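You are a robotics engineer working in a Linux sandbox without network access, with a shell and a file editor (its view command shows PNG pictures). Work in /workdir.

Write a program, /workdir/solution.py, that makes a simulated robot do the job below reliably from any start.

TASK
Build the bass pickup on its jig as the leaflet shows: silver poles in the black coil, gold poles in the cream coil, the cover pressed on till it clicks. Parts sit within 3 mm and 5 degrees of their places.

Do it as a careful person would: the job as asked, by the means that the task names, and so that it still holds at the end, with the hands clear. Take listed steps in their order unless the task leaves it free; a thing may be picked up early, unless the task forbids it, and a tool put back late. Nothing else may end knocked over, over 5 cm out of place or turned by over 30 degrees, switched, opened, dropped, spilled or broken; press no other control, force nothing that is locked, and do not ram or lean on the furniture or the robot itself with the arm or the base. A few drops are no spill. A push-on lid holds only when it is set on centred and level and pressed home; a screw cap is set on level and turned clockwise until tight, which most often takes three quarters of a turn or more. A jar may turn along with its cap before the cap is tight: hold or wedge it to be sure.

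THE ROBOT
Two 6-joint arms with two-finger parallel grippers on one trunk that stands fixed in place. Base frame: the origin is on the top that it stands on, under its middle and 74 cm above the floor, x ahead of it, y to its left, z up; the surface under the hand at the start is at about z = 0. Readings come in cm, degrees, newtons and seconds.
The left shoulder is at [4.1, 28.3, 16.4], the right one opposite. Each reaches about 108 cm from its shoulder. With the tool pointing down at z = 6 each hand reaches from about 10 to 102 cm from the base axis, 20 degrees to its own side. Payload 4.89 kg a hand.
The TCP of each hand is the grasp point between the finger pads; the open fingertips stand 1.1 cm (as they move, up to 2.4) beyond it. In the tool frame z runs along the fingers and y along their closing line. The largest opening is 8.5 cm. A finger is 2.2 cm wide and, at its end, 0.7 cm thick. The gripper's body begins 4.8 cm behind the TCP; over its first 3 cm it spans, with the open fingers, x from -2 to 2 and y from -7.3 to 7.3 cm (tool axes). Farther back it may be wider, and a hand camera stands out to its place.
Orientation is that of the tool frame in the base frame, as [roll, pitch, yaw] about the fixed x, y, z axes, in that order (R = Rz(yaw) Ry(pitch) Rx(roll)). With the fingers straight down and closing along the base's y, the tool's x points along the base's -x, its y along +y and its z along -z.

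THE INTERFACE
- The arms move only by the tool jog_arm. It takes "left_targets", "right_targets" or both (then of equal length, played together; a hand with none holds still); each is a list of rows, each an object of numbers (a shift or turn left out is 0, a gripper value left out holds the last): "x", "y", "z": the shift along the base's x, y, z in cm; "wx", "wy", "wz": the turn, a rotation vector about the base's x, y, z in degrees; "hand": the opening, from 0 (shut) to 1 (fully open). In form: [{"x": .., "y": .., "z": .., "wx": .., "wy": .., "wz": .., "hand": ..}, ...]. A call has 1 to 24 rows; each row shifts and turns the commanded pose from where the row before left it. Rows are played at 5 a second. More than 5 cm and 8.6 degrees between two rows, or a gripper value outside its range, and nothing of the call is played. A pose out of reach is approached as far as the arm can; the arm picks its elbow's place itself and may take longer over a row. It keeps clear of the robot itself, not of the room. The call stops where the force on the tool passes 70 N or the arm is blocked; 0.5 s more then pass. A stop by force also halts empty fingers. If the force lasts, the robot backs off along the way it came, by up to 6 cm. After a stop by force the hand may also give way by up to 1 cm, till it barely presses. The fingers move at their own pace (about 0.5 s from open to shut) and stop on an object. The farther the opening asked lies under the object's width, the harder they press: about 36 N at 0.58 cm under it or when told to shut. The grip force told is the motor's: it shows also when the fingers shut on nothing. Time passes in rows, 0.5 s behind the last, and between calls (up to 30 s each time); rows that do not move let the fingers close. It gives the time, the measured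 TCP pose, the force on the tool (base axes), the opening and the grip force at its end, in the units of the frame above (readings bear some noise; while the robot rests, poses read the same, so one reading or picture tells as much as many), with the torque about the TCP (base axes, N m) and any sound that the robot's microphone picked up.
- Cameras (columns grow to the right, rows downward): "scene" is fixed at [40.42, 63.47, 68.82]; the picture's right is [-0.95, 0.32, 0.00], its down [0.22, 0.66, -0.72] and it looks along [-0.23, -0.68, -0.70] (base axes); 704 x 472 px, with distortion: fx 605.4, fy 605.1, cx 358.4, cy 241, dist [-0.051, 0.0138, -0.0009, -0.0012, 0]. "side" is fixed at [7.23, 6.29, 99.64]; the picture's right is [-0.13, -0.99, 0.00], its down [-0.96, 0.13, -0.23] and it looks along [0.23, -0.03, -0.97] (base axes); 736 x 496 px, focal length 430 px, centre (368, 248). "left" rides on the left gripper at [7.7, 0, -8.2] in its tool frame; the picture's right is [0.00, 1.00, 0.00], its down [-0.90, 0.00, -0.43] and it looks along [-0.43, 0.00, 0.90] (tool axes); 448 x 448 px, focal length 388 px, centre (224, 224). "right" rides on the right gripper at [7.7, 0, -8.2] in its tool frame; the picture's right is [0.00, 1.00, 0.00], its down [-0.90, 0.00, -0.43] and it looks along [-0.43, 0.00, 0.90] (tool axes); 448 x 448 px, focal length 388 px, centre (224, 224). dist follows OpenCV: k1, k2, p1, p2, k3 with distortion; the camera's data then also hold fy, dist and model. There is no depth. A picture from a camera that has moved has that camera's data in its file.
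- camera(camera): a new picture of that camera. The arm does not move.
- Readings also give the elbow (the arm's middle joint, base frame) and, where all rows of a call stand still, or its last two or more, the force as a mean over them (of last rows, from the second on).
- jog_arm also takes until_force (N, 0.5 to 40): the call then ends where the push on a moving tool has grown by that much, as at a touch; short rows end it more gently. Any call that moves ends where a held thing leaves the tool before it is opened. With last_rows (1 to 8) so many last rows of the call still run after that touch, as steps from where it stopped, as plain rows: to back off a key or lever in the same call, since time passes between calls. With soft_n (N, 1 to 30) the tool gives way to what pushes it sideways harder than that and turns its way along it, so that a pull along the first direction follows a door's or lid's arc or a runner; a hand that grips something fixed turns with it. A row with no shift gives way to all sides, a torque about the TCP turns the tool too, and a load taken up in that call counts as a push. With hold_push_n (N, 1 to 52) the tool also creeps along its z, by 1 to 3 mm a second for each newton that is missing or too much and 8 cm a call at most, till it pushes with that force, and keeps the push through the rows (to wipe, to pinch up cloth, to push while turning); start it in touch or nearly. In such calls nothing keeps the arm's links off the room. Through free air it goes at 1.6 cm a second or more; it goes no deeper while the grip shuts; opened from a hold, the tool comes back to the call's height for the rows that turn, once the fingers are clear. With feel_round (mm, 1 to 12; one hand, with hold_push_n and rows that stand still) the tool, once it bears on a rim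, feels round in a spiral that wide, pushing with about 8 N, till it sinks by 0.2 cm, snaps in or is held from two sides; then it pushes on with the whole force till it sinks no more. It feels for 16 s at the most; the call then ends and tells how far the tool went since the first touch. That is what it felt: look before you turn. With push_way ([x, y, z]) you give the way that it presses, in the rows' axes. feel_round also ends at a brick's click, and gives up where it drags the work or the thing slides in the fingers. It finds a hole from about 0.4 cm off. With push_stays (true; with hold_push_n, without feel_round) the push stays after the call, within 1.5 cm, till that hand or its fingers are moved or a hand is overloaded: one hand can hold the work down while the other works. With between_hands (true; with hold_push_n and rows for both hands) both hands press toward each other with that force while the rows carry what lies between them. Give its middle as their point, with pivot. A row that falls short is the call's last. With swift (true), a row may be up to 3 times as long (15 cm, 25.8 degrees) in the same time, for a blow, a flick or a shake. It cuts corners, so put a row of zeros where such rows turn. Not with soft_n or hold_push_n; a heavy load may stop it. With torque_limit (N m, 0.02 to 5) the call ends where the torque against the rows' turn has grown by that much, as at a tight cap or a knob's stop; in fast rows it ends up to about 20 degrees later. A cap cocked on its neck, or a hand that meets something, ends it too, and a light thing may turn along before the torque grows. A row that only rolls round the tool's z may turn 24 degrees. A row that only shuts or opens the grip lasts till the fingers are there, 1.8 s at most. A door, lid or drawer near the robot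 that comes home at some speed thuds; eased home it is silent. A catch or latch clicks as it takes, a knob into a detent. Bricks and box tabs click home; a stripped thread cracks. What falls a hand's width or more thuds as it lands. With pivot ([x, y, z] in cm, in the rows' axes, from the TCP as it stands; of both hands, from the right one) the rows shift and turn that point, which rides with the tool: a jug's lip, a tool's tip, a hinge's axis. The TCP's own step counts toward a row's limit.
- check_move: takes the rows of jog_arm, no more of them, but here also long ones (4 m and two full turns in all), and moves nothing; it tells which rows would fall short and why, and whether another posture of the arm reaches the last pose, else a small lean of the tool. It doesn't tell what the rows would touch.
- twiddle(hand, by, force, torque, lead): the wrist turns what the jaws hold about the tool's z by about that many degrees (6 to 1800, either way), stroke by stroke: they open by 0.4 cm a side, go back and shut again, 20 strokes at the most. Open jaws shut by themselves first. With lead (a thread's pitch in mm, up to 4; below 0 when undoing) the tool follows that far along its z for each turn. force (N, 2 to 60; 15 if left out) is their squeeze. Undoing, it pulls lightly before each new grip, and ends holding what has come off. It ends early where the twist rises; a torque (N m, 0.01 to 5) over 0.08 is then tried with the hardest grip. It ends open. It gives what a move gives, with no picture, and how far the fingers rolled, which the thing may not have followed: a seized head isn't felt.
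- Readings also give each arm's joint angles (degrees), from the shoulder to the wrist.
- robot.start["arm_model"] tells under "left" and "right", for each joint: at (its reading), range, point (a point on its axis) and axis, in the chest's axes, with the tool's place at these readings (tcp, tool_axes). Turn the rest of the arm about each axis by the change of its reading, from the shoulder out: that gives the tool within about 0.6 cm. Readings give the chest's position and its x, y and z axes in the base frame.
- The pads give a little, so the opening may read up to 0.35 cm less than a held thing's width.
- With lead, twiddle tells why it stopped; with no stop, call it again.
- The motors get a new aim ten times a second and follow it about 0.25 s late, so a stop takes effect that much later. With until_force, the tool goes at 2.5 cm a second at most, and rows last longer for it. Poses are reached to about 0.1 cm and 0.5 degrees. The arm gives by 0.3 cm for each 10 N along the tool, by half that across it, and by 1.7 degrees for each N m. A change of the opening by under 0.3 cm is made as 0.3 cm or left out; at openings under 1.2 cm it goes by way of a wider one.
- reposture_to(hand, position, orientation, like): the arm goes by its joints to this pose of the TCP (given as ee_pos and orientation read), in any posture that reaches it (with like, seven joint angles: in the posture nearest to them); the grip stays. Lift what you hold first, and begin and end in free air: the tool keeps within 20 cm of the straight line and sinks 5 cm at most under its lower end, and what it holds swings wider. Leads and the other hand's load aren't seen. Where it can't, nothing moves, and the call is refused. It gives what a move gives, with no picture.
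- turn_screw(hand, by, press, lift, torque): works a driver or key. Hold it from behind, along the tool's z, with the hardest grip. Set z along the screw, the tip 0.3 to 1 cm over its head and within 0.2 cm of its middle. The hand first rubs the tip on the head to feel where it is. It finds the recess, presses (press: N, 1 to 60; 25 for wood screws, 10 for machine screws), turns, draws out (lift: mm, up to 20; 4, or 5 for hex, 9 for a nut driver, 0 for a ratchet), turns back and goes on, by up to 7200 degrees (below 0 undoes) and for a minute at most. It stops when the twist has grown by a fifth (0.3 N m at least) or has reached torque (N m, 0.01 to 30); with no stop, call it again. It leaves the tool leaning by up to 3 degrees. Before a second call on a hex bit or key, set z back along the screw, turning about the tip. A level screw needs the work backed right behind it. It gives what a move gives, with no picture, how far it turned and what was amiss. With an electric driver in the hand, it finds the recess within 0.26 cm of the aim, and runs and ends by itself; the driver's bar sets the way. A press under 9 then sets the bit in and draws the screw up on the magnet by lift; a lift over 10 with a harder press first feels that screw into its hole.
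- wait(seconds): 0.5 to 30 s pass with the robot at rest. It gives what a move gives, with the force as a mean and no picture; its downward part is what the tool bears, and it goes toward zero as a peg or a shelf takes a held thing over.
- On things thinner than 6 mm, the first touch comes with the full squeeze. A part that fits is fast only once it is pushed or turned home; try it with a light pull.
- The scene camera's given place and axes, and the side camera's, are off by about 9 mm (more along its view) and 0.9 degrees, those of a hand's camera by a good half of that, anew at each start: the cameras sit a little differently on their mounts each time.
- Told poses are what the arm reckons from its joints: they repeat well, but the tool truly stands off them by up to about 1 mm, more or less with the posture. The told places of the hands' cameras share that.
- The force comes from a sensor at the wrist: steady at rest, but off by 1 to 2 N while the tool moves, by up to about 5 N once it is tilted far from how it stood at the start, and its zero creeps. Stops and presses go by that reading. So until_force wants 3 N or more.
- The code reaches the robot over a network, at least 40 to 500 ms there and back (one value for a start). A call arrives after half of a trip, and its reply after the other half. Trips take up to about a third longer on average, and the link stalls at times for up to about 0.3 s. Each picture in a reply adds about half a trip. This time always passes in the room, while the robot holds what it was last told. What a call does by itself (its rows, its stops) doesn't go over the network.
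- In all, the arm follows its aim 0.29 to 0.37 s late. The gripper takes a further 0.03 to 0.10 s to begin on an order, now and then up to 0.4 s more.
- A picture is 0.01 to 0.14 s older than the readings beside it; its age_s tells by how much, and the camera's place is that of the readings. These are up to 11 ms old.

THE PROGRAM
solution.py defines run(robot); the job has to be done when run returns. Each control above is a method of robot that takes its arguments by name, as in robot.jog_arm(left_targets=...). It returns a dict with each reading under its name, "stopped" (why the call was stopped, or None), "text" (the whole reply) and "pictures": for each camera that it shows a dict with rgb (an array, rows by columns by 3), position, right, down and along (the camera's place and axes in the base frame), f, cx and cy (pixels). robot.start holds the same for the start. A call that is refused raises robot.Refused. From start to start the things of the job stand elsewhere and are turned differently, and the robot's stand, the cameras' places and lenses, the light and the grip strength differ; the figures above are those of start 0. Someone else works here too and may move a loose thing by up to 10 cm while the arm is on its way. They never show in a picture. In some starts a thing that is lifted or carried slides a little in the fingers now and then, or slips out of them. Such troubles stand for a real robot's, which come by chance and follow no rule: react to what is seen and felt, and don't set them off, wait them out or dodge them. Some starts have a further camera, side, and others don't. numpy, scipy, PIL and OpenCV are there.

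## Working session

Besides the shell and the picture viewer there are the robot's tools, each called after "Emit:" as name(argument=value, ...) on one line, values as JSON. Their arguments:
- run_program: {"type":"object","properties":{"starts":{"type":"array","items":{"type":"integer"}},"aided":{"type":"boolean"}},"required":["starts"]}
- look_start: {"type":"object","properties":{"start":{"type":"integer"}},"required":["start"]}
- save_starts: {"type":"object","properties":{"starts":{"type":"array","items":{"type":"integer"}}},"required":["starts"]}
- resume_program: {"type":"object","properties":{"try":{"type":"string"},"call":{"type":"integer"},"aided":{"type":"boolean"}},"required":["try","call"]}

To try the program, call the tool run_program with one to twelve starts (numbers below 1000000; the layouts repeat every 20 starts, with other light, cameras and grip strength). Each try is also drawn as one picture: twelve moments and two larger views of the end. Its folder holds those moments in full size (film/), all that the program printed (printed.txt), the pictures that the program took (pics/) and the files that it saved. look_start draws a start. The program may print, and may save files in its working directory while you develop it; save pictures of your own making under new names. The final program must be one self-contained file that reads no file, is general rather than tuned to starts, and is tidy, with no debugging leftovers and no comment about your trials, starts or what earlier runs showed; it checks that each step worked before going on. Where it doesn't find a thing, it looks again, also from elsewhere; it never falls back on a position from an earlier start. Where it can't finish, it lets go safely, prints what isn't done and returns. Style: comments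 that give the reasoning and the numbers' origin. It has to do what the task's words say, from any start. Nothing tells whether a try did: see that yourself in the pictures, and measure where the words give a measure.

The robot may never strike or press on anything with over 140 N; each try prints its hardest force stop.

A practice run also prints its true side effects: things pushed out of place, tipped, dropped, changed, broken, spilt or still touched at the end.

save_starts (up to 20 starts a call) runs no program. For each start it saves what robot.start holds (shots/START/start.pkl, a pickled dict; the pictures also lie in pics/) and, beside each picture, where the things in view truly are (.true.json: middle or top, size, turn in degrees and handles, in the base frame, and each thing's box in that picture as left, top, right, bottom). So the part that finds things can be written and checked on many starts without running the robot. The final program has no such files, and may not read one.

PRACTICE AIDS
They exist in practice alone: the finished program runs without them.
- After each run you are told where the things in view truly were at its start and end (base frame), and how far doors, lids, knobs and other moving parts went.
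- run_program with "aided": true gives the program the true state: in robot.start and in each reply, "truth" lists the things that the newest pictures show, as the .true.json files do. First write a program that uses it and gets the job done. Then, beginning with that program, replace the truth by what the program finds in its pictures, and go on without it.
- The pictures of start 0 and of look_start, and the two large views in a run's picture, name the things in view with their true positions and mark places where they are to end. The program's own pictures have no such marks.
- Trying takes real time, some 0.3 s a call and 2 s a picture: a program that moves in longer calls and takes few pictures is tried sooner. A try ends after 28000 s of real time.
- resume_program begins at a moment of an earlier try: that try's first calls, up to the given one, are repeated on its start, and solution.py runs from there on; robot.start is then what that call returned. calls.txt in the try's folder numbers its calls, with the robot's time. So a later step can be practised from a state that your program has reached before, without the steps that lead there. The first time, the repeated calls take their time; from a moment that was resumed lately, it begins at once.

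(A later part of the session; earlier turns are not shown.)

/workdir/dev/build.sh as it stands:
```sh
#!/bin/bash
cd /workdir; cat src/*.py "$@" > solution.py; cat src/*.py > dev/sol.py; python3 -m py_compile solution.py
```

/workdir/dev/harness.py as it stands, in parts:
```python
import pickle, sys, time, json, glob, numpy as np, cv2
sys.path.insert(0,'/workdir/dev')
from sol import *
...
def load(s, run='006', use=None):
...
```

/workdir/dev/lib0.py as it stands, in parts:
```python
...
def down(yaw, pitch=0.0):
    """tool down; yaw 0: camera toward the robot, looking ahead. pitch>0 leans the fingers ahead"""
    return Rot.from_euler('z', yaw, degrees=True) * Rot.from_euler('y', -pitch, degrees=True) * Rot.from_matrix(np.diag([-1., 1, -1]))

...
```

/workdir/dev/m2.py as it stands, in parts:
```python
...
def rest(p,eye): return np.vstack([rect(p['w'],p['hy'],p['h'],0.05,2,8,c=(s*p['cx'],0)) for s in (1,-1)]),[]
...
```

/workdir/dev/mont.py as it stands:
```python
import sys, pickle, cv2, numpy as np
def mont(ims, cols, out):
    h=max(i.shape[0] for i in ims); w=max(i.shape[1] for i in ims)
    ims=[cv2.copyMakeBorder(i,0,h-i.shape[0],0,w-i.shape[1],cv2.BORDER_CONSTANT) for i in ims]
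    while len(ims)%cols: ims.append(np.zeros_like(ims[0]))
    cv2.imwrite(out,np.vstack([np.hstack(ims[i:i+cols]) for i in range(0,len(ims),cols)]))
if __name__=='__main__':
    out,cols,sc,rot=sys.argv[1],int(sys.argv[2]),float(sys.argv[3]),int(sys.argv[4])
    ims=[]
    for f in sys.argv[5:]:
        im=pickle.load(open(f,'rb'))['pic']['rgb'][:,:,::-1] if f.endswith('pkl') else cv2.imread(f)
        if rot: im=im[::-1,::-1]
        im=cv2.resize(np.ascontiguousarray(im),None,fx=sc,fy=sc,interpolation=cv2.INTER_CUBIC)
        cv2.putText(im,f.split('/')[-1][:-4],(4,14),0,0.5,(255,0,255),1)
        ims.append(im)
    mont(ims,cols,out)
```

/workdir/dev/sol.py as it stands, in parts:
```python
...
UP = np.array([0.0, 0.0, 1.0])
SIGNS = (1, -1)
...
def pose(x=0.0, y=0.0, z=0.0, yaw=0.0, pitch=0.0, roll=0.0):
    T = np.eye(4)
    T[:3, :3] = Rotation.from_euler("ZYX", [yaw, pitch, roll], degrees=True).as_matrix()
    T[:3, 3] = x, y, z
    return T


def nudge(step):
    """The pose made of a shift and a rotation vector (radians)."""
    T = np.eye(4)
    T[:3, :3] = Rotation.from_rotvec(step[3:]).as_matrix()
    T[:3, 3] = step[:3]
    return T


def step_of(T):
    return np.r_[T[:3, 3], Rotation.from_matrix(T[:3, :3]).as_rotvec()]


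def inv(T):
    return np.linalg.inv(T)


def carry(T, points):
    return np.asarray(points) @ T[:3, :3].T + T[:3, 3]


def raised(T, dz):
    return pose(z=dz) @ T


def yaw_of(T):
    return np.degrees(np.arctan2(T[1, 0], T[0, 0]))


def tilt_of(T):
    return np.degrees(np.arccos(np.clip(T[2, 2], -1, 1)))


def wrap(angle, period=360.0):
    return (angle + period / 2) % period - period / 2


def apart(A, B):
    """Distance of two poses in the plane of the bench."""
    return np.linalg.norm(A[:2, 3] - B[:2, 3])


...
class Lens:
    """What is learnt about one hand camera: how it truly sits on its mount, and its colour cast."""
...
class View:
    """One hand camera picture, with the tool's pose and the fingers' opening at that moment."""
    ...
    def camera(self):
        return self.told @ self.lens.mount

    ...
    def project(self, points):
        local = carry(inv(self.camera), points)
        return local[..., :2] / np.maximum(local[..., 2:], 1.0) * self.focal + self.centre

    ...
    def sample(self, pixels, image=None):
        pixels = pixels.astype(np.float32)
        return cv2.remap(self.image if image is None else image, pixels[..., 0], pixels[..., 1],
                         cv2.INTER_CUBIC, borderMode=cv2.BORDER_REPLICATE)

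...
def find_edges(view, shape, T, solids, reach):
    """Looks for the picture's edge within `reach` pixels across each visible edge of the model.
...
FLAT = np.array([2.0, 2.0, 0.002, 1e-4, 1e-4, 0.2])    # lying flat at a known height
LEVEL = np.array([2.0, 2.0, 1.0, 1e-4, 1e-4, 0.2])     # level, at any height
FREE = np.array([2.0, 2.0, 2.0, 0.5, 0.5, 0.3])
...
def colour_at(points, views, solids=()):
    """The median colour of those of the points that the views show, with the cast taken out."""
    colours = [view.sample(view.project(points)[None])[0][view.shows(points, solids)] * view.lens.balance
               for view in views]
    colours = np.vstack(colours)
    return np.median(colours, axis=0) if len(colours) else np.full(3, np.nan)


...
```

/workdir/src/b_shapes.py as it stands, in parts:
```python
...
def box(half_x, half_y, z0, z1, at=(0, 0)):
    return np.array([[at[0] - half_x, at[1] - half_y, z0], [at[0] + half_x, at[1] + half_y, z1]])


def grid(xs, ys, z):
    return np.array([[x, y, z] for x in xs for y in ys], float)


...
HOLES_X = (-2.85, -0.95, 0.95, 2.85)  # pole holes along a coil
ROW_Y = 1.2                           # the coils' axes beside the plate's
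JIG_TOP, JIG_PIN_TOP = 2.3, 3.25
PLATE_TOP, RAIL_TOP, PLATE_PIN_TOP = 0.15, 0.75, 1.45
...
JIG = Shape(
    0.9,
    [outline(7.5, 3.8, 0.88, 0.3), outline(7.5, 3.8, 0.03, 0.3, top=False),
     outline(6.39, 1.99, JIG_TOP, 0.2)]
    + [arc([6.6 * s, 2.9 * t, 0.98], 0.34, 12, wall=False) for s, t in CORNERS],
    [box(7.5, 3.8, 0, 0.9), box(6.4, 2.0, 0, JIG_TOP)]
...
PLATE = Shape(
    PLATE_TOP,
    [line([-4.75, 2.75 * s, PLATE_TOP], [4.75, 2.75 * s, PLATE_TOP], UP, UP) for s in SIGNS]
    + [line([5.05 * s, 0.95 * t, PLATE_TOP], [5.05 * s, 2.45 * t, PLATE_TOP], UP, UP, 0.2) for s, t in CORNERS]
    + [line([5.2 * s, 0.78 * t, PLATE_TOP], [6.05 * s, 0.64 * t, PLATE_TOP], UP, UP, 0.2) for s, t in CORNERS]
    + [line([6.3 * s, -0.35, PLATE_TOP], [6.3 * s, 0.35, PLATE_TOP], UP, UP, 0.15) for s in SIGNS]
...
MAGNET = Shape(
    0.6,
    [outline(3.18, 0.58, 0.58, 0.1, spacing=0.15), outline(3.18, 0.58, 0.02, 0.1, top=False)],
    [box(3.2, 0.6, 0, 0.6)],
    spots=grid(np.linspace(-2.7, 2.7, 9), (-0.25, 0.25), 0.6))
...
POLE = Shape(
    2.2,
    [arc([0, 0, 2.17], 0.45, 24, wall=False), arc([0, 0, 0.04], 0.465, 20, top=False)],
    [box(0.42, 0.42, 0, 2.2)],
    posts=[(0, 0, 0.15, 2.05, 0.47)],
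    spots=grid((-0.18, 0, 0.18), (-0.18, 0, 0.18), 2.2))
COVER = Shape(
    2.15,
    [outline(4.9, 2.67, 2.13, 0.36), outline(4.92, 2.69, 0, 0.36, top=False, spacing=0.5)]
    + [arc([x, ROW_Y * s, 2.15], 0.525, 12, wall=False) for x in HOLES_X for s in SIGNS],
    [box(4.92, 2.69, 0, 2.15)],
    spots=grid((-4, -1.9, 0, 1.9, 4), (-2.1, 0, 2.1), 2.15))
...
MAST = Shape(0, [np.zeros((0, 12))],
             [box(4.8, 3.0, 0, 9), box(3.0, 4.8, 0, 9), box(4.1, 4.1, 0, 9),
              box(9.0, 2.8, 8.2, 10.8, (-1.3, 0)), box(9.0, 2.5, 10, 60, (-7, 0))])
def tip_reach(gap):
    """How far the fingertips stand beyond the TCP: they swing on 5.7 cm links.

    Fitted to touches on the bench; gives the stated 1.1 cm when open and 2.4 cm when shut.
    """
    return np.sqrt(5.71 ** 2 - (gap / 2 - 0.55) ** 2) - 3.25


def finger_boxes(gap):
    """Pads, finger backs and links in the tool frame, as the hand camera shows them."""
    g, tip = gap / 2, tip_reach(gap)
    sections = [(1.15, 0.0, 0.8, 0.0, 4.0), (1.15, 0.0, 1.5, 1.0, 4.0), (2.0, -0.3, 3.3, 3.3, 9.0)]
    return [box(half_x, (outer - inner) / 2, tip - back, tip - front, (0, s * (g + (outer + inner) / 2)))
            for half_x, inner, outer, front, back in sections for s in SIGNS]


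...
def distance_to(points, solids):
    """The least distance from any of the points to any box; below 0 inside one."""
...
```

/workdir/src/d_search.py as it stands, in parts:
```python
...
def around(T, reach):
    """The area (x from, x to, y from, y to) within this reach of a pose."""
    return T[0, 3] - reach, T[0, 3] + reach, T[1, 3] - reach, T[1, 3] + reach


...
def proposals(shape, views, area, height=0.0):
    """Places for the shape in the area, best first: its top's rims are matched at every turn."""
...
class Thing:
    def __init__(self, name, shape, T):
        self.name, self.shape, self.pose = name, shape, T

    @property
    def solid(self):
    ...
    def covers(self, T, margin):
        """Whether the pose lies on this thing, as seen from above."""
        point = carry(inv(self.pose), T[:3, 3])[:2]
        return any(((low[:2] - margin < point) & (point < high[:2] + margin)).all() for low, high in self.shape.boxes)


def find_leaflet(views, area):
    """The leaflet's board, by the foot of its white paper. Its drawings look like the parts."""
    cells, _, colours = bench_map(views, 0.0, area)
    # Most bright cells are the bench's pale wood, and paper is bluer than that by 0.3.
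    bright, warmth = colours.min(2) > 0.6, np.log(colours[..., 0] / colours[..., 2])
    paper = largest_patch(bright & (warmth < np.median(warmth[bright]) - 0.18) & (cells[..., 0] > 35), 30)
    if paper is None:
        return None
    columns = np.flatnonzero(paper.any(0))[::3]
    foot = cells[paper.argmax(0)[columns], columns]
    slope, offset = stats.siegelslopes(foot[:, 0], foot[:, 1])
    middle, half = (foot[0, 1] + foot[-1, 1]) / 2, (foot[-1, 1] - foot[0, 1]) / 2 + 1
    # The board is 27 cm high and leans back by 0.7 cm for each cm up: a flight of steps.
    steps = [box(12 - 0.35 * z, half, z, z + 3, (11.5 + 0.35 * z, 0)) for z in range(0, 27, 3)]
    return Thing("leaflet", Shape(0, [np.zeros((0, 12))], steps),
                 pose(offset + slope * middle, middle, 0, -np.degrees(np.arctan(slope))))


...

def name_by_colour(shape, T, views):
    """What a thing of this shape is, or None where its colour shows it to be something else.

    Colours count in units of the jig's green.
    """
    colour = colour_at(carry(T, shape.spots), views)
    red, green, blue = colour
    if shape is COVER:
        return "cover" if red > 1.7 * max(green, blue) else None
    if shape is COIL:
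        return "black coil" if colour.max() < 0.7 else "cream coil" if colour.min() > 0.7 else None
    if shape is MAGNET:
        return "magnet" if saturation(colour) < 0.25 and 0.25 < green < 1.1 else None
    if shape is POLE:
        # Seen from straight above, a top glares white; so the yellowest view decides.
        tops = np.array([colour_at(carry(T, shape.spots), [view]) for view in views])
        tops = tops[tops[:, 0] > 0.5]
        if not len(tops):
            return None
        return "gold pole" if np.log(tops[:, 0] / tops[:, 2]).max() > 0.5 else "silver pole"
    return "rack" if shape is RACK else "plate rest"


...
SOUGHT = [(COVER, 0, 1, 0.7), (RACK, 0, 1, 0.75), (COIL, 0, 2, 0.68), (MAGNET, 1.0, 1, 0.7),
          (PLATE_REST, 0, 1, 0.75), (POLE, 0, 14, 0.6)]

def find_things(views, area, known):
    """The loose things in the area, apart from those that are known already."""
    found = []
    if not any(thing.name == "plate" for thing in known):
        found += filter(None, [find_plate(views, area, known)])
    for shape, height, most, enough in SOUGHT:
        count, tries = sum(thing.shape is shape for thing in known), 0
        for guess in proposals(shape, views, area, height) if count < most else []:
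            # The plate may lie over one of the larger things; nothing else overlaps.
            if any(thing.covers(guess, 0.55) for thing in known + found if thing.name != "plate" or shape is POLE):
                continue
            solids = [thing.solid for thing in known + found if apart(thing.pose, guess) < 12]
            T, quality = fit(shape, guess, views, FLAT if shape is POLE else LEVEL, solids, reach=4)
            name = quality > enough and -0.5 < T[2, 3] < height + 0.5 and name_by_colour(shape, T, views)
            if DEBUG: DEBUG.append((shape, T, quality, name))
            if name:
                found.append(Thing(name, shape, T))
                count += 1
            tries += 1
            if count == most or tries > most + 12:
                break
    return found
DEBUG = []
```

```bash
cd /workdir; python3 - <<'E'
s=open('src/d_search.py').read()
s=s.replace('''        return any(((low[:2] - margin < point) & (point < high[:2] + margin)).all() for low, high in self.shape.boxes)
''','''        return any(((low[:2] - margin < point) & (point < high[:2] + margin)).all()
                   for low, high in self.shape.boxes if low[2] < 1)
''')
s=s.replace("(foot[-1, 1] - foot[0, 1]) / 2 + 1","(foot[-1, 1] - foot[0, 1]) / 2 + 5")
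s=s.replace("def name_by_colour(shape, T, views):","def name_by_colour(shape, T, views, solids=()):")
s=s.replace("    colour = colour_at(carry(T, shape.spots), views)\n","    colour = colour_at(carry(T, shape.spots), views, solids)\n")
s=s.replace("colour_at(carry(T, shape.spots), [view]) for","colour_at(carry(T, shape.spots), [view], solids) for")
s=s.replace("and name_by_colour(shape, T, views)","and name_by_colour(shape, T, views, solids)")
s=s.replace("(POLE, 0, 14, 0.6)","(POLE, 0, 10, 0.6)")
s=s.replace("            if DEBUG: DEBUG.append((shape, T, quality, name))\n","").replace("DEBUG = []\n","")
s=s.replace('''        self.name, self.shape, self.pose = name, shape, T
''','''        self.name, self.shape, self.pose = name, shape, T
        self.seen_close = False
''')
open('src/d_search.py','w').write(s)
E
cat > src/e_hand.py <<'E'
# ---------------------------------------------------------------- the arms

FULL_GAP = 8.5
FINGERS_DOWN = np.diag([-1.0, 1.0, -1.0, 1.0])  # at yaw 0 the camera is on the robot's side
CAMERA_AT, CAMERA_ALONG = np.array([7.7, 0.0, -8.1]), np.array([-0.43, 0.0, 0.90])


def tool_pose(position, yaw, lean=0.0):
    """Fingers down; a positive lean swings them away from the camera, which then looks flatter."""
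    return pose(*position, yaw, -lean) @ FINGERS_DOWN


def viewpoint(target, distance, yaw, lean):
    """The tool's pose from which the camera looks at the target. A lean of -25 looks straight down."""
    turn = tool_pose([0, 0, 0], yaw, lean)
    return tool_pose(np.asarray(target) - carry(turn, CAMERA_AT + distance * CAMERA_ALONG), yaw, lean)


def backed_off(tool, distance):
    return tool @ pose(z=-distance)


def skin(boxes, spacing):
    """Points all over the boxes' faces."""
    points = []
    for solid in boxes:
        axes = [np.linspace(low, high, int((high - low) / spacing) + 2) for low, high in solid.T]
        cloud = np.array(list(itertools.product(*axes)))
        points.append(cloud[((cloud == solid[0]) | (cloud == solid[1])).any(1)])
    return np.vstack(points)


def hand_skin(gap):
    """The hand's outside in the tool frame: fingers, links, body, camera and the block opposite it."""
    fingers = finger_boxes(gap)
    body = [box(3.8, 4.0, -22, -7.8), box(1.8, 1.5, -11, -7.5, (8.4, 0)), box(1.0, 1.5, -11, -7, (-4.3, 0))]
    return np.vstack([skin(fingers[:4], 0.6), skin(fingers[4:] + body, 2.0)])


class Hand:
    """One arm with its gripper and camera."""

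    def __init__(self, robot, side):
        self.robot, self.side = robot, side
        self.outward = 1 if side == "left" else -1
        self.base = np.array(robot.start["arm_model"][side]["point"][0][:2])
        self.lens = Lens()
        self.read(robot.start)
        self.aim = self.tool  # the commanded pose, which rows start from

    def read(self, reply):
        self.reply = reply
        roll, pitch, yaw = reply[self.side + "_orientation"]
        self.tool = pose(*reply[self.side + "_ee_pos"], yaw, pitch, roll)
        self.gap = reply[self.side + "_finger_gap"]
        self.force = np.array(reply[self.side + "_force"])

    def heading(self, tool):
        """Where the arm points. By the arm model, the wrist is 14 cm behind the TCP and 13.5 cm inside the arm's plane."""
        x, y = backed_off(tool, 14)[:2, 3] - self.base
        return np.degrees(np.arctan2(y, x) + self.outward * np.arcsin(min(13.5 / np.hypot(x, y), 1)))

    def twist(self, tool):
        """The last joint's angle for this pose; its range is +-175 degrees."""
        return wrap(yaw_of(tool @ FINGERS_DOWN) - self.heading(tool))

    def rows(self, path, step=4.0, turn=8.0):
        """(row, pose) pairs from the commanded pose along the path; yaw and lean change evenly."""
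        rows, last = [], self.aim
        for goal in path:
            start = last
            yaws = np.array([self.heading(T) + self.twist(T) for T in (start, goal)])
            leans = [step_of(pose(yaw=-yaw) @ T @ FINGERS_DOWN)[3:] for T, yaw in zip((start, goal), yaws)]
            swing = abs(yaws[1] - yaws[0]) + np.degrees(np.linalg.norm(leans[1] - leans[0]))
            n = int(np.ceil(max(np.linalg.norm(goal[:3, 3] - start[:3, 3]) / step, swing / turn) - 1e-3))
            for k in range(1, n + 1):
                mix = np.array([1 - k / n, k / n])
                T = pose(*mix @ [start[:3, 3], goal[:3, 3]], mix @ yaws)
                T = T @ nudge(np.r_[0, 0, 0, mix @ leans]) @ FINGERS_DOWN
                change = np.r_[T[:3, 3] - last[:3, 3], np.degrees(step_of(T @ inv(last))[3:])]
                rows.append((dict(zip(("x", "y", "z", "wx", "wy", "wz"), change.tolist())), T))
                last = T
        return rows

    def jog(self, rows, **options):
        """Plays the rows. Returns why the arm stopped early, or None."""
        for first in range(0, len(rows), 24):
            batch = rows[first:first + 24]
            self.read(self.robot.jog_arm(**{self.side + "_targets": [row for row, _ in batch]}, **options))
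            self.aim = batch[-1][1]
            if self.reply["stopped"] or np.linalg.norm(self.aim[:3, 3] - self.tool[:3, 3]) > 1.5:
                self.aim = self.tool
                return self.reply["stopped"] or "fell short"
        return None

    def move(self, *path, step=4.0, gap=None, **options):
        # A still row at the end lets the arm settle: a picture is up to 0.14 s older than its pose.
        rows = self.rows(path, step) + [({}, path[-1])]
        if gap is not None:
            rows[0][0]["hand"] = gap / FULL_GAP
        return self.jog(rows, **options)

    def can_follow(self, path):
        rows = [row for row, _ in self.rows(path, step=15.0, turn=45.0)]
        return not rows or "every row is in reach" in self.robot.check_move(**{self.side + "_targets": rows})["text"]

    def set_gap(self, gap):
        return self.jog([({"hand": gap / FULL_GAP}, self.aim)])

    def look(self):
        return View(self.robot.camera(camera=self.side)["pictures"][self.side], self.lens, self.tool, self.gap)


E
cat > src/f_bench.py <<'E'
# ---------------------------------------------------------------- what is on the bench

class Unfinished(Exception):
    """The job can't go on; the text says why."""


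JIG_LEEWAY = np.array([2.0, 2.0, 0.05, 0.003, 0.003, 0.2])  # on the bench, as well as the arm knows that
CLEAR_HEIGHT = 8.5  # of the TCP: shut fingertips then pass 1.3 cm over the finished pickup


class Bench:
    """The two hands, and every thing's place as last seen."""

    def __init__(self, robot):
        self.hands = [Hand(robot, "left"), Hand(robot, "right")]
        self.fixed = [Thing("mast", MAST, np.eye(4))]  # tall things that paths must go round
        self.built = []                                # the jig and the parts on it
        self.loose = []

    @property
    def jig(self):
        return self.built[0]

    def solids(self, near, *left_out):
        return [thing.solid for thing in self.built + self.loose
                if thing not in left_out and apart(thing.pose, near) < 16]

    def hands_for(self, T):
        """Both hands, the one on that side first."""
        return self.hands if T[1, 3] > 0 else self.hands[::-1]

    # ------------------------------------------------------------ getting about

    def route(self, hand, goal, *onward):
        """A path over everything low and round everything tall that the arm can follow, or None."""
        height = max(hand.aim[2, 3], goal[2, 3], CLEAR_HEIGHT)
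        first, last = (raised(T, height - T[2, 3]) for T in (hand.aim, goal))
        # Between x = 21 and 32 the hand can spin freely: its camera stands out by 10 cm.
        free_first, free_last = (pose(x=np.clip(T[0, 3], 21, 32) - T[0, 3]) @ T for T in (first, last))
        points, tall = hand_skin(hand.gap), [thing.solid for thing in self.fixed]
        for path in [first, last, goal], [first, free_first, free_last, last, goal]:
            room = [distance_to(carry(T, points), tall) for _, T in hand.rows(path, turn=20.0)]
            # Leaving or entering a tight place is fine; the way between must be no tighter.
            least = min([2.0] + [distance_to(carry(T, points), tall) - 0.3 for T in (hand.aim, goal)])
            if min(room, default=least) >= least and hand.can_follow([*path, *onward]):
                return path
        return None

    def make_way_for(self, hand):
        """Parks the other hand, high and well out on its own side."""
        for other in self.hands:
            parking = tool_pose([34, 38 * other.outward, 27], 0)
            if other is not hand and apart(other.aim, parking) > 1:
                other.move(*self.route(other, parking) or [raised(other.aim, 27 - other.aim[2, 3]), parking])

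    def go(self, hand, goal, gap=None):
        """Takes the hand there. Returns why it didn't arrive, or None."""
        self.make_way_for(hand)
        path = self.route(hand, goal)
        return hand.move(*path, gap=gap) if path else "no way there"

    def views_from(self, hand, *places):
        return [hand.look() for place in places if not self.go(hand, place, FULL_GAP)]

    # ------------------------------------------------------------ looking

    def calibrate(self, hand, wide_views):
        """Finds the jig, and from views all round it how this hand's camera sits and tints."""
        fits = [fit(JIG, T, wide_views[-1:], LEVEL) for T in proposals(JIG, wide_views[-1:], (5, 45, -20, 25))[:3]]
        fits += [fit(JIG, T, [view], LEVEL) for view in wide_views[:-1]
                 for T in proposals(JIG, [view], (5, 45, -36, 36))[:1] if max(q for _, q in fits or [(0, 0)]) < 0.6]
        jig, quality = max(fits, key=lambda result: result[1], default=(None, 0))
        if quality < 0.5:
            raise Unfinished("the jig wasn't found")
        jig = pose(*jig[:2, 3], 0, yaw_of(jig))
        views = []
        for distance in 19.5, 23.0:
            # Turning the hand shows a sideways error of the mount, leaning it an error in depth.
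            turns = [(90, 15), (0, -15), (-90, 15), (-90, -25), (-175, 0)]
            views += self.views_from(hand, *(viewpoint(carry(jig, 2 * UP), distance, yaw * hand.outward, lean)
                                             for yaw, lean in turns))
            for reach in 24, 16:
                jig, quality = fit(JIG, jig, views, JIG_LEEWAY, reach=reach, lens=hand.lens)
            if quality > 0.8:
                break
        else:
            raise Unfinished(f"the {hand.side} camera's pictures of the jig don't agree")
        jig, _ = fit(JIG, jig, views + wide_views, JIG_LEEWAY, reach=6, lens=hand.lens)
        # Under white light the jig's wood has 1.27 times its green in red and 0.69 in blue.
        hand.lens.balance = np.array([1.27, 1.0, 0.69]) / colour_at(carry(jig, JIG.spots), views + wide_views)
        # The jig's y is made to point to its lettered side, whose brightness varies the more.
        strips = [carry(jig, grid(np.arange(-3, 3, 0.05), s * np.array([2.8, 3.0, 3.2]), 0.9)) for s in SIGNS]
        busy = [np.mean([view.sample(view.project(strip)[None])[0, :, 1].std() for view in views]) for strip in strips]
        self.built = [Thing("jig", JIG, jig @ pose(yaw=180 * np.argmax(busy)))]

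    def wide_views(self, hand, shift=0.0):
        """Four pictures from 32 cm up, 37 cm square, that overlap by half."""
        return self.views_from(hand, *(viewpoint([x + shift, (y + shift) * hand.outward, 0], 32, 0, -22)
                                       for x, y in [(38, 27), (20, 27), (38, 9), (22, 4)]))

    def rear_view(self, hand, shift=0.0):
        """The strip beside the mast, seen from in front."""
        return self.views_from(hand, viewpoint([6, (15 + shift) * hand.outward, 0], 32, -170 * hand.outward, -5))

    def get_ready(self):
        views = []
        for hand in self.hands:
            wide = self.wide_views(hand)
            self.calibrate(hand, wide)
            views += wide + self.rear_view(hand)
        self.fixed += filter(None, [find_leaflet(views, (-6, 60, -40, 40))])
        self.take_stock(views)

    def survey(self, shift):
        self.take_stock([view for hand in self.hands
                         for view in self.wide_views(hand, shift) + self.rear_view(hand, shift)])

    def take_stock(self, views):
        # The next station's small parts, some much like poles, begin 36 cm to the jig's left.
        y = self.jig.pose[1, 3]
        self.loose = find_things(views, (-6, 56, y - 42, y + 35), self.fixed + self.built)

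    def look_round(self, hand, T):
        """Takes stock anew within 14 cm of this place: further than a thing gets moved or rolls."""
        x, y = T[:2, 3]
        yaw, lean = (0, -22) if x > 17 else (-170 * hand.outward, -5)
        views = self.views_from(hand, *(viewpoint([np.clip(x, 6, 40), y + dy, 0], 32, yaw, lean) for dy in (-5, 5)))
        if views:
            self.loose = [thing for thing in self.loose if apart(thing.pose, T) > 12]
            self.loose += find_things(views, around(T, 14), self.fixed + self.built + self.loose)


E
cat > src/g_job.py <<'E'
# ---------------------------------------------------------------- the job

class Step:
    """One step of the leaflet.

    base, seat: the index of the built thing that takes the part, and the part's place on that.
    width, tip: the part is gripped across this width, with the fingertips this high on it.
    mouth, let_go: how far over its seat it can first catch on something, and where it is released.
    """

    def __init__(self, name, base, seat, width, tip, mouth, let_go=0.0):
        self.name, self.base, self.seat = name, base, seat
        self.width, self.tip, self.mouth, self.let_go = width, tip, mouth, let_go


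STEPS = [
    # The plate is too thin to pinch off the bench, so it is taken by its two rails.
    Step("plate", 0, pose(z=JIG_TOP), 4.5, 0.28, JIG_PIN_TOP - JIG_TOP),
    Step("magnet", 1, pose(z=PLATE_TOP), 1.2, 0.18, 0.24),
    Step("black coil", 1, pose(y=ROW_Y, z=RAIL_TOP), 2.3, 0.15, PLATE_PIN_TOP - RAIL_TOP),
    # No finger fits between the coils: the second is held by its top, started on its pins and let go.
    Step("cream coil", 1, pose(y=-ROW_Y, z=RAIL_TOP), 2.3, 0.92, 1.3, let_go=0.38),
    # A pole stands on the plate, 1.9 cm under the coil's top, where the fingers must stop.
    *(Step(name, base, pose(x=x, z=PLATE_TOP - RAIL_TOP), 0.95, 1.45, 1.9, let_go=0.55)
      for name, base in (("silver pole", 3), ("gold pole", 4)) for x in HOLES_X),
    Step("cover", 1, pose(z=PLATE_TOP), 5.38, 1.0, 2.2),
]

LIFT = 6.0     # parts travel this high: the finished pickup is 4.65 cm tall
SPARE = 1.2    # the fingers open this much wider than the part
HELD = np.array([0.5, 0.3, 0.15, 0.02, 0.03, 0.05])
BUILT = np.array([0.3, 0.3, 0.002, 1e-4, 1e-4, 0.02])


def grip_on(step, offset, lean):
    """The tool's pose in the part's frame. Leaning lowers a corner of the 2.2 cm wide fingertip."""
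    tip = tool_pose([offset, 0, step.tip + 1.1 * abs(np.sin(np.radians(lean)))], 0, lean)
    return backed_off(tip, tip_reach(step.width))


def plan_grip(bench, step, thing):
    """The hand, the grip and the path to it that leave most room; turns the thing's frame to suit."""
    shape, points = thing.shape, hand_skin(step.width + SPARE)
    low, tall = bench.solids(thing.pose, thing), [other.solid for other in bench.fixed]
    offsets = [0] if shape in (POLE, MAGNET) else [0, 1, -1, 2, -2]
    options = []
    for lean in 0, 12, -12, 24, -24, 34:
        for turn, offset in itertools.product(range(0, 360, 15 if shape is POLE else 180), offsets):
            grip = grip_on(step, offset, lean)
            tool = thing.pose @ pose(yaw=turn) @ grip
            room = distance_to(carry(tool, points), low)
            # The tall things are known less exactly, and are passed on the way down as well.
            room = min(room, min(distance_to(carry(backed_off(tool, d), points), tall) for d in (0, 3, LIFT)) - 0.5)
            for rank, hand in enumerate(bench.hands_for(tool)):
                twist = abs(hand.twist(tool))
                cost = -min(room, 0.6) + 0.1 * abs(offset) + 0.012 * abs(lean) + 0.15 * rank + twist / 1500
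                if room > 0 and twist < 165:
                    options.append((cost, hand, turn, grip, tool))
        if any(cost < -0.3 for cost, *_ in options):
            break
    for _, hand, turn, grip, tool in sorted(options, key=lambda option: option[0])[:25]:
        path = bench.route(hand, backed_off(tool, LIFT), tool)
        if path:
            thing.pose = thing.pose @ pose(yaw=turn)
            return hand, grip, path
    return None


def choose(bench, name):
    """The loose thing to try next. From afar a pole's colour can deceive, so any may be worth a close look."""
    for shift in 0.0, 4.0, None:
        named = [thing for thing in bench.loose if thing.name == name]
        doubtful = [thing for thing in bench.loose if thing.shape is POLE and not thing.seen_close and "pole" in name]
        if named or doubtful:
            return (named + doubtful)[0]
        if shift is not None:
            bench.survey(shift)
    raise Unfinished(f"no {name} was found")


def see_close(bench, hand, thing):
    """Measures a loose thing from just above. False if it isn't there."""
    views, solids = [hand.look()], bench.solids(thing.pose, thing)
    leeway = FLAT if thing.shape is POLE else FREE if thing.shape is PLATE else LEVEL
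    T, quality = fit(thing.shape, thing.pose, views, leeway, solids, reach=10)
    name = "plate" if thing.shape is PLATE else name_by_colour(thing.shape, T, views, solids)
    note("close", thing.name, name, round(quality, 2), step_of(inv(thing.pose) @ T))
    if quality < 0.6 or not name:
        return False
    thing.name, thing.pose, thing.seen_close = name, T, True
    return True


def pick(bench, step):
    """Lifts a part for this step. Returns the hand and the thing, or None where that failed."""
    thing = choose(bench, step.name)
    plan = plan_grip(bench, step, thing)
    if not plan:
        raise Unfinished(f"the {thing.name} can't be reached")
    hand, grip, path = plan
    bench.make_way_for(hand)
    expected = thing.pose
    if hand.move(*path, gap=step.width + SPARE) or not see_close(bench, hand, thing):
        bench.look_round(hand, expected)
        return None
    if thing.name != step.name or apart(thing.pose, expected) > 0.8:
        return None
    tool = thing.pose @ grip
    hand.move(backed_off(tool, 2.5))
    blocked = hand.move(tool, step=0.3, until_force=5)
    note("down", blocked, step_of(inv(tool) @ hand.tool))
    if not blocked:
        hand.set_gap(0)
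        note("gap", hand.gap)
        # The pads give by up to 0.35 cm.
        if -0.4 < hand.gap - step.width < 0.2:
            held = inv(hand.tool) @ thing.pose
            hand.move(backed_off(tool, 1.0), backed_off(tool, LIFT), step=1.5)
            bench.loose.remove(thing)
            return hand, thing, held
    hand.set_gap(step.width + SPARE)
    hand.move(backed_off(tool, LIFT))
    bench.look_round(hand, expected)
    return None


def see_seat(bench, step, view, *others):
    """The seat's pose in this picture: the jig gives the height, the part that bears the seat the rest."""
    solids = [thing.solid for thing in bench.built[1:] + list(others)]
    jig, quality = fit(JIG, bench.jig.pose, [view], JIG_LEEWAY, solids, reach=6)
    note("jig", round(quality, 2), step_of(inv(bench.jig.pose) @ jig))
    if quality > 0.6:
        shift = jig @ inv(bench.jig.pose)
        for thing in bench.built:
            thing.pose = shift @ thing.pose
    base = bench.built[step.base]
    if step.base:
        solids = [thing.solid for thing in bench.built[1:] + list(others) if thing is not base]
        T, quality = fit(base.shape, base.pose, [view], BUILT, solids, reach=4)
        note("base", round(quality, 2), step_of(inv(base.pose) @ T))
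        if quality > 0.6:
            base.pose = T
    return base.pose @ step.seat


def place(bench, step, hand, thing, held):
    """Carries the part over its seat, lines it up there by sight and sets it in."""
    seat = bench.built[step.base].pose @ step.seat
    turn = min((pose(), pose(yaw=180)), key=lambda T: abs(hand.twist(seat @ T @ inv(held))))
    hover = step.mouth + 0.45
    tool = raised(seat @ turn @ inv(held), hover)
    hand.move(*bench.route(hand, raised(tool, max(0, LIFT - seat[2, 3] - hover))), tool)
    for attempt in range(3):
        for _ in range(3):
            view = hand.look()
            leeway = HELD * [1, 1, 0.1, 1, 1, 0.01] if thing.shape is POLE else HELD
            thing.pose, quality = fit(thing.shape, hand.tool @ held, [view], leeway, reach=10)
            note("held", round(quality, 2), step_of(inv(hand.tool @ held) @ thing.pose))
            held = inv(hand.tool) @ thing.pose
            seat = see_seat(bench, step, view, thing)
            home = seat @ turn @ inv(held)
            error = step_of(inv(raised(seat @ turn, hover)) @ thing.pose)
            note("error", error, "aim", step_of(inv(hand.aim) @ hand.tool))
            if np.linalg.norm(error[:2]) < 0.15 and np.linalg.norm(error[3:]) < 0.03:
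                break
            hand.move(raised(home, hover))
        hand.move(raised(home, step.mouth + 0.2))
        note("over", step_of(inv(hand.tool) @ raised(home, step.mouth + 0.2)))
        stopped = hand.move(raised(home, step.let_go - (0.0 if thing.shape is POLE else 0.3)), step=0.15, until_force=5)
        left = hand.tool[2, 3] - home[2, 3]
        note("set", stopped, round(left, 2), hand.force)
        if thing.shape is COVER and left < 0.6:
            stopped = hand.move(raised(home, -1.2), step=0.15, until_force=30)
            note("press", stopped, round(hand.tool[2, 3] - home[2, 3], 2), hand.force, hand.reply["text"][-400:])
            hand.move(raised(home, 0.1))
            break
        if left < step.let_go + 0.17:
            break
        hand.move(raised(home, hover))
    hand.set_gap(step.width + 0.55)
    hand.move(backed_off(hand.aim, 1.5), backed_off(hand.aim, 4.5), step=1.5)
    hand.set_gap(FULL_GAP)
    view = hand.look()
    thing.pose = seat
    seat = see_seat(bench, step, view, thing)
    solids = [other.solid for other in bench.built]
    leeway = np.array([0.02, 0.02, 1.0, 1e-4, 1e-4, 1e-4]) if thing.shape is POLE else FREE
    T, quality = fit(thing.shape, seat, [view], leeway, solids, reach=10)
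    note("placed", thing.name, round(quality, 2), step_of(inv(seat) @ T))
    thing.pose, _ = fit(thing.shape, seat, [view], BUILT, solids, reach=4)
    bench.built.append(thing)


def run(robot):
    bench = Bench(robot)
    bench.get_ready()
    note([(t.name, t.pose[:3, 3].round(1).tolist()) for t in bench.loose])
    for step in STEPS:
        note("=====", step.name)
        for _ in range(6):
            picked = pick(bench, step)
            if picked:
                place(bench, step, *picked)
                break
        else:
            raise Unfinished(step.name)
    bench.make_way_for(None)
E
cat > dev/debug.py <<'E'


# ======================= development only
import pickle, time
_log = open("notes.txt", "w")
_shots = []
def note(*a):
    out = []
    for x in a:
        if isinstance(x, np.ndarray) and x.shape == (6,):
            x = "[%.2f %.2f %.2f | %.1f %.1f %.1f]" % (*x[:3], *np.degrees(x[3:]))
        out.append(str(x))
    print("#%d" % (len(_shots) - 1), *out, file=_log, flush=True)
_look = Hand.look
def _look2(self):
    r = self.robot.camera(camera=self.side)
    v = View(r["pictures"][self.side], self.lens, self.tool, self.gap)
    v.number = len(_shots)
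    _shots.append(dict(side=self.side, pic=r["pictures"][self.side], tool=self.tool, gap=self.gap, truth=r.get("truth"), lens=self.lens, fits=[]))
    return v
Hand.look = _look2
_fit = fit
def fit(shape, guess, views, leeway, solids=(), reach=10, lens=None):
    T, q = _fit(shape, guess, views, leeway, solids, reach, lens)
    if len(views) == 1:
        name = [k for k, s in globals().items() if s is shape][0]
        _shots[views[0].number]["fits"].append(dict(shape=name, guess=guess, T=T, q=q, leeway=leeway, solids=list(solids)))
    return T, q
_run = run
def run(robot):
    try:
        _run(robot)
    finally:
        for s in _shots:
            s["lens"] = (s["lens"].mount, s["lens"].balance)
        pickle.dump(_shots, open("shots.pkl", "wb"))
        print("pictures", len(_shots), "cpu", round(time.process_time()))
E
bash dev/build.sh dev/debug.py
```

```text
(no output)
```

Emit:
run_program(starts=[5])

```text
start 5: the program crashed; ended at 157 s after 144 calls; force stops 0; side effects: none; picture: runs/007_start5/film.png
truly, at the start (base frame, cm): base plate middle [35.2, 20.0, 0.8], turned -92.0 degrees; bar magnet middle [28.6, 19.7, 1.3], turned -119.0 degrees; black coil middle [8.3, 20.3, 0.7], turned 2.0 degrees; silver pole piece middle [29.7, -23.5, 1.1], turned 126.0 degrees; silver pole piece middle [30.2, -3.0, 1.1], turned -150.0 degrees; silver pole piece middle [12.0, 1.1, 1.1], turned -118.0 degrees; silver pole piece middle [41.5, 1.8, 1.1], turned 140.0 degrees; cream coil middle [36.2, 3.0, 0.7], turned -68.0 degrees; gold pole piece middle [36.4, 11.5, 1.1], turned 99.0 degrees; gold pole piece middle [38.9, -5.3, 1.1], turned -12.0 degrees; gold pole piece middle [32.8, -5.9, 1.1], turned 156.0 degrees; gold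 pole piece middle [8.0, -5.1, 1.1], turned 147.0 degrees; bass cover middle [38.3, -23.2, 1.1], turned 127.0 degrees; leaflet middle [56.2, -2.9, 13.3], turned -91.0 degrees; magnet rest middle [28.6, 19.7, 0.5], turned -119.0 degrees
truly, at the end (base frame, cm): base plate middle [24.8, 3.0, 3.2], turned -90.0 degrees; bar magnet middle [24.8, 3.0, 2.9], turned 90.0 degrees; black coil middle [8.3, 20.3, 0.7], turned 2.0 degrees; silver pole piece middle [29.7, -23.5, 1.1], turned 126.0 degrees; silver pole piece middle [30.2, -3.0, 1.1], turned -150.0 degrees; silver pole piece middle [12.0, 1.1, 1.1], turned -118.0 degrees; silver pole piece middle [41.5, 1.8, 1.1], turned 140.0 degrees; cream coil middle [36.2, 3.0, 0.7], turned -68.0 degrees; gold pole piece middle [36.4, 11.5, 1.1], turned 99.0 degrees; gold pole piece middle [38.9, -5.3, 1.1], turned -12.0 degrees; gold pole piece middle [32.8, -5.9, 1.1], turned 156.0 degrees; gold pole piece middle [8.0, -5.1, 1.1], turned 147.0 degrees; bass cover middle [38.3, -23.2, 1.1], turned 127.0 degrees; plate rest middle [21.8, 19.5, 0.7], turned -90.0 degrees; magnet rest middle [28.6, 19.7, 0.5], turned -119.0 degrees; pole rack middle [23.3, -14.5, 0.7], turned -90.0 degrees
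pictures 27 cpu 15
Traceback (most recent call last):
  File "solution.py", line 1090, in run
    _run(robot)
    ~~~~^^^^^^^
  File "solution.py", line 1052, in run
    picked = pick(bench, step)
  File "solution.py", line 950, in pick
    raise Unfinished(f"the {thing.name} can't be reached")
<run_path>.Unfinished: the black coil can't be reached
```

```bash
cd /workdir; cat runs/007_start5/notes.txt; tail -30 runs/007_start5/calls.txt | cut -c1-330; cat > dev/show.py <<'E'
# usage: show.py run out cols scale idx[:x,y,half] ...   draws the last fit of each shape
import sys, pickle, numpy as np, cv2
sys.path.insert(0,'/workdir/dev')
import sol
from sol import *
from mont import mont
def views_of(run):
    S=pickle.load(open(f'/workdir/runs/{run}/shots.pkl','rb'))
    for s in S:
        l=Lens(); l.mount,l.balance=s['lens']; s['view']=View(s['pic'],l,s['tool'],s['gap'])
    return S
def overlay(s, fits, sc=1.0, crop=None, draw=True):
    v=s['view']; im=np.ascontiguousarray(s['pic']['rgb'][:,:,::-1])
    off=np.zeros(2); size=int(448*sc)
    if crop is not None:
        off=np.array(crop[:2])-crop[2]; sc=size/(2*crop[2])
    M=np.array([[sc,0,-off[0]*sc],[0,sc,-off[1]*sc]])
    im=cv2.warpAffine(im,M,(size,size),flags=cv2.INTER_CUBIC)
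    im=(255*(im/255.)**0.75).astype(np.uint8)
    for f in fits if draw else []:
        pts,n,o,found=find_edges(v,getattr(sol,f['shape']),f['T'],f['solids'],2)
        if not len(pts): continue
        for p,ok in zip((v.project(carry(f['T'],pts))-off)*sc,found&(abs(o)<1)):
            cv2.circle(im,tuple(np.round(p*16).astype(int).tolist()),18,(255,255,0) if ok else (255,0,255),-1,cv2.LINE_AA,4)
    return np.ascontiguousarray(im[::-1,::-1])
if __name__=='__main__':
    run,out,cols,sc=sys.argv[1],sys.argv[2],int(sys.argv[3]),float(sys.argv[4])
    S=views_of(run); ims=[]
    for a in sys.argv[5:]:
        draw=not a.endswith('n'); a=a.rstrip('n')
        i,*c=a.split(':'); s=S[int(i)]
        fits=list({f['shape']:f for f in s['fits']}.values())
        crop=None
        if c and ',' in c[0]: crop=[float(x) for x in c[0].split(',')]
        elif c:
            f=s['fits'][int(c[1]) if len(c)>1 else 0]
            crop=[*s['view'].project(carry(f['T'],[0,0,.6])),float(c[0])]
        im=overlay(s,fits,sc,crop,draw)
        cv2.putText(im,i+' '+' '.join('%s %.2f'%(f['shape'][:3],f['q']) for f in fits),(4,14),0,0.5,(255,255,255),1)
        ims.append(im)
    mont(ims,cols,out)
E
python3 dev/show.py 007_start5 view/a.png 4 1 20 21 22 23 24 25 26
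```

```text
#19 [('plate', [35.2, 20.1, 0.1]), ('cover', [38.3, -23.2, 0.1]), ('rack', [23.3, -14.5, 0.0]), ('cream coil', [36.3, 3.0, -0.1]), ('black coil', [8.4, 20.4, 0.0]), ('magnet', [28.7, 19.8, 1.0]), ('plate rest', [21.8, 19.6, 0.1]), ('gold pole', [36.4, 11.6, 0.0]), ('gold pole', [32.9, -5.9, -0.0]), ('gold pole', [39.0, -5.3, -0.0]), ('silver pole', [29.7, -23.5, -0.0]), ('silver pole', [30.3, -3.0, -0.0]), ('silver pole', [12.1, 1.2, -0.0]), ('gold pole', [8.0, -5.1, 0.0]), ('silver pole', [41.6, 1.9, -0.0])]
#19 ===== plate
#20 close plate plate 0.99 [0.02 0.01 -0.04 | -0.3 -0.3 0.0]
#20 down None [0.16 0.01 -0.00 | 0.1 -0.0 -0.1]
#20 gap 4.49
#21 held 0.82 [-0.01 0.02 -0.04 | 0.2 -0.4 0.1]
#21 jig 0.76 [0.08 -0.04 0.03 | 0.0 -0.0 0.2]
#21 error [-0.14 -0.05 -0.08 | 0.2 -0.4 -0.2] aim [0.20 -0.02 0.01 | 0.0 0.0 0.1]
#21 over [-0.15 0.04 0.01 | -0.0 0.0 0.1]
#21 set stopped in row 9 (left hand): the force on the tool changed by as much as was asked; the commanded pose now lies on the row's line, as far along as the tool got 0.21 [ 0.2 -1.  -1.4]
#22 held 0.89 [-0.04 -0.00 -0.04 | 0.2 0.1 -0.1]
#22 jig 0.76 [0.06 -0.00 -0.01 | 0.0 -0.0 0.0]
#22 error [-0.06 -0.02 0.04 | 0.2 0.1 -0.1] aim [0.07 -0.02 -0.07 | 0.0 -0.0 -0.1]
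#22 over [-0.11 0.02 -0.03 | 0.2 -0.1 -0.1]
#22 set stopped in row 11 (left hand): the force on the tool changed by as much as was asked; the commanded pose now lies on the row's line, as far along as the tool got 0.02 [ 0.1 -0.4  0.6]
#23 jig 0.94 [-0.02 0.01 0.02 | 0.0 -0.0 -0.0]
#23 placed plate 0.92 [-0.02 0.00 0.06 | -0.1 -0.0 0.0]
#23 ===== magnet
#24 close magnet magnet 0.98 [-0.03 -0.01 -0.07 | -0.0 -0.0 -0.2]
#24 down None [-0.01 -0.00 0.05 | -0.3 -0.1 -0.1]
#24 gap 1.21
#25 held 0.79 [-0.05 0.04 -0.01 | 0.0 -0.3 0.7]
#25 jig 0.89 [-0.00 -0.03 0.00 | 0.0 -0.0 -0.0]
#25 base 0.75 [0.02 0.01 0.00 | 0.0 0.0 0.2]
#25 error [0.00 0.05 -0.04 | 0.1 -0.5 0.5] aim [-0.03 0.04 0.03 | -0.1 -0.2 0.1]
#25 over [-0.01 -0.03 -0.00 | 0.2 -0.0 -0.0]
#25 set stopped in row 5 (left hand): the force on the tool changed by as much as was asked; the commanded pose now lies on the row's line, as far along as the tool got 0.04 [ 0.5 -0.5  0.8]
#26 jig 0.95 [0.00 0.02 0.02 | 0.0 -0.0 0.0]
#26 base 0.94 [-0.02 -0.02 0.00 | 0.0 0.0 -0.3]
#26 placed magnet 0.99 [0.12 -0.04 0.30 | -0.2 -1.5 -0.2]
#26 ===== black coil
115 152.9 s check_move
116 153.0 s check_move
117 153.2 s check_move
118 153.3 s check_move
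119 153.4 s check_move
120 153.6 s check_move
121 153.7 s check_move
122 153.8 s check_move
123 153.9 s check_move
124 154.1 s check_move
125 154.2 s check_move
126 154.3 s check_move
127 154.4 s check_move
128 154.6 s check_move
129 154.7 s check_move
130 154.8 s check_move
131 155.0 s check_move
132 155.1 s check_move
133 155.2 s check_move
134 155.4 s check_move
135 155.5 s check_move
136 155.6 s check_move
137 155.8 s check_move
138 155.9 s check_move
139 156.0 s check_move
140 156.2 s check_move
141 156.3 s check_move
142 156.4 s check_move
143 156.6 s check_move
144 156.7 s check_move
```

View /workdir/view/a.png

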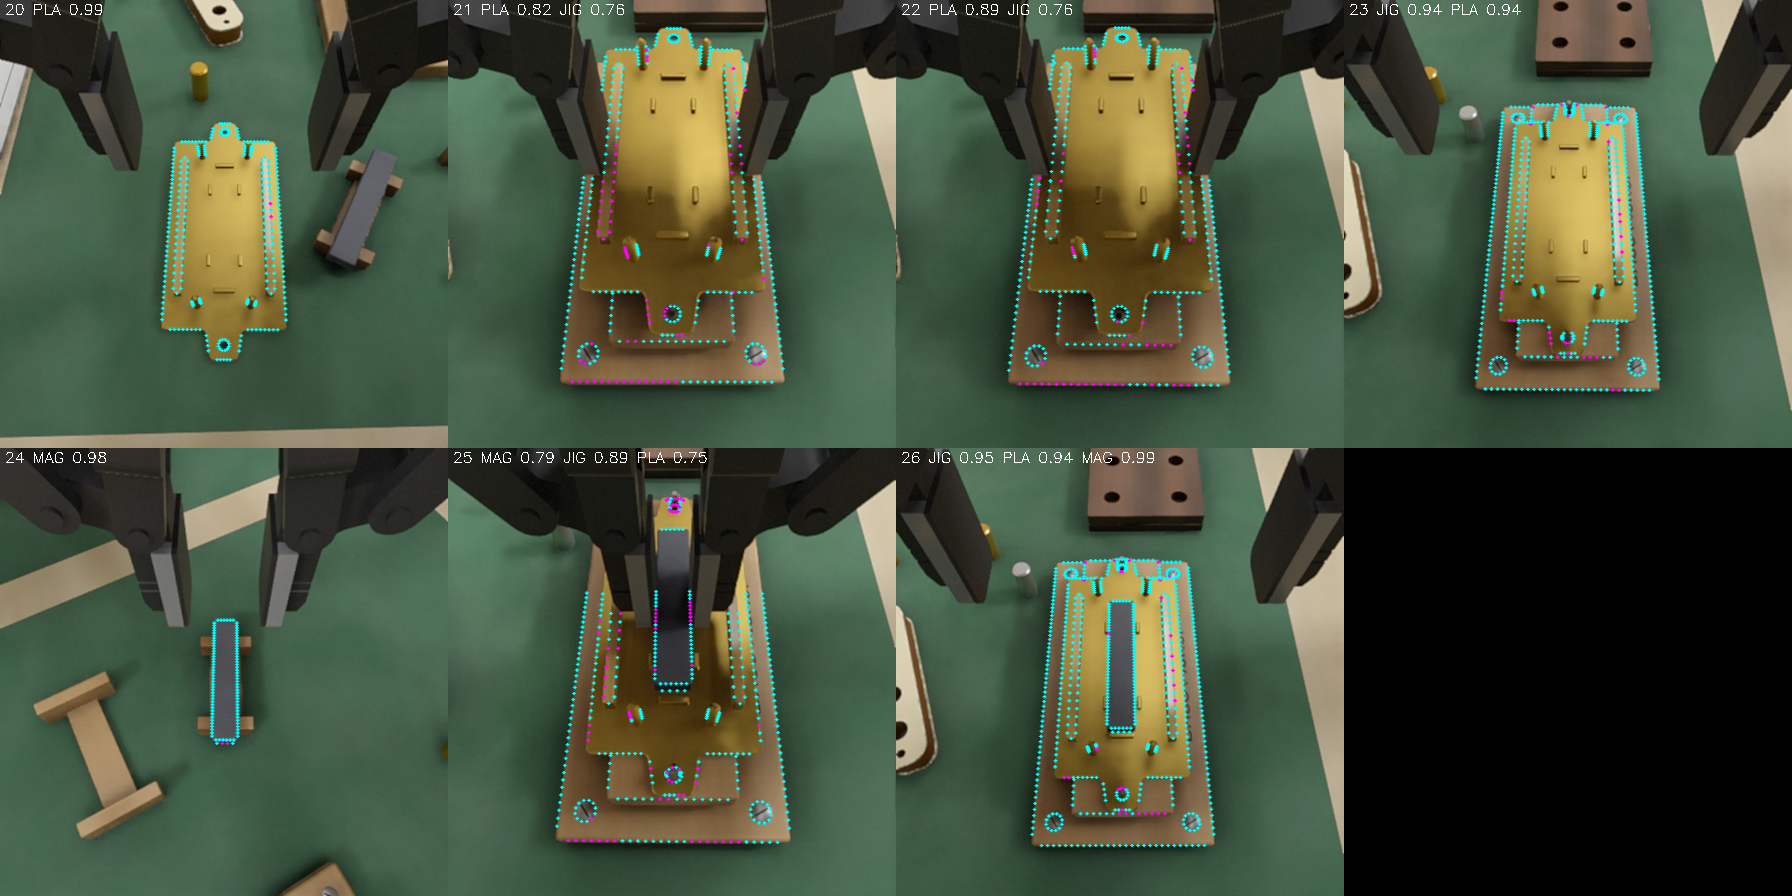

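```bash
cd /workdir; cat >> dev/debug.py <<'E'

_calls = open("moves.txt", "w")
_jog = Hand.jog
def _jog2(self, rows, **o):
    want = rows[-1][1]
    r = _jog(self, rows, **o)
    d = self.tool[:3, 3] - want[:3, 3]
    print("#%d t%.1f" % (len(_shots) - 1, self.reply["t"]), self.side[0], len(rows), o, "at", self.tool[:3, 3].round(2), "yaw %.0f tw %.0f/%.0f" % (yaw_of(self.tool @ FINGERS_DOWN), self.twist(self.tool), self.reply[self.side + "_joint angles"][6]), "off", d.round(2), np.degrees(step_of(self.tool @ inv(want))[3:]).round(1), "gap", self.gap, "F", self.force, r and r[:200], [l for l in self.reply["text"].split("\n") if any(k in l for k in ("sound", "click", "short", "thud", "heard"))], file=_calls, flush=True)
    return r
Hand.jog = _jog2
def _can(self, path):
    rows = [row for row, _ in self.rows(path, step=15.0, turn=45.0)]
    if not rows: return True
    t = self.robot.check_move(**{self.side + "_targets": rows})["text"]
    ok = "every row is in reach" in t
    if not ok: print("CHECK", self.side, len(rows), path[-1][:3, 3].round(1), "yaw %.0f tilt %.0f tw %.0f" % (yaw_of(path[-1] @ FINGERS_DOWN), tilt_of(path[-1] @ FINGERS_DOWN), self.twist(path[-1])), t[:500].replace("\n", " "), file=_calls, flush=True)
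    return ok
Hand.can_follow = _can
E
bash dev/build.sh dev/debug.py
```

```text
(no output)
```

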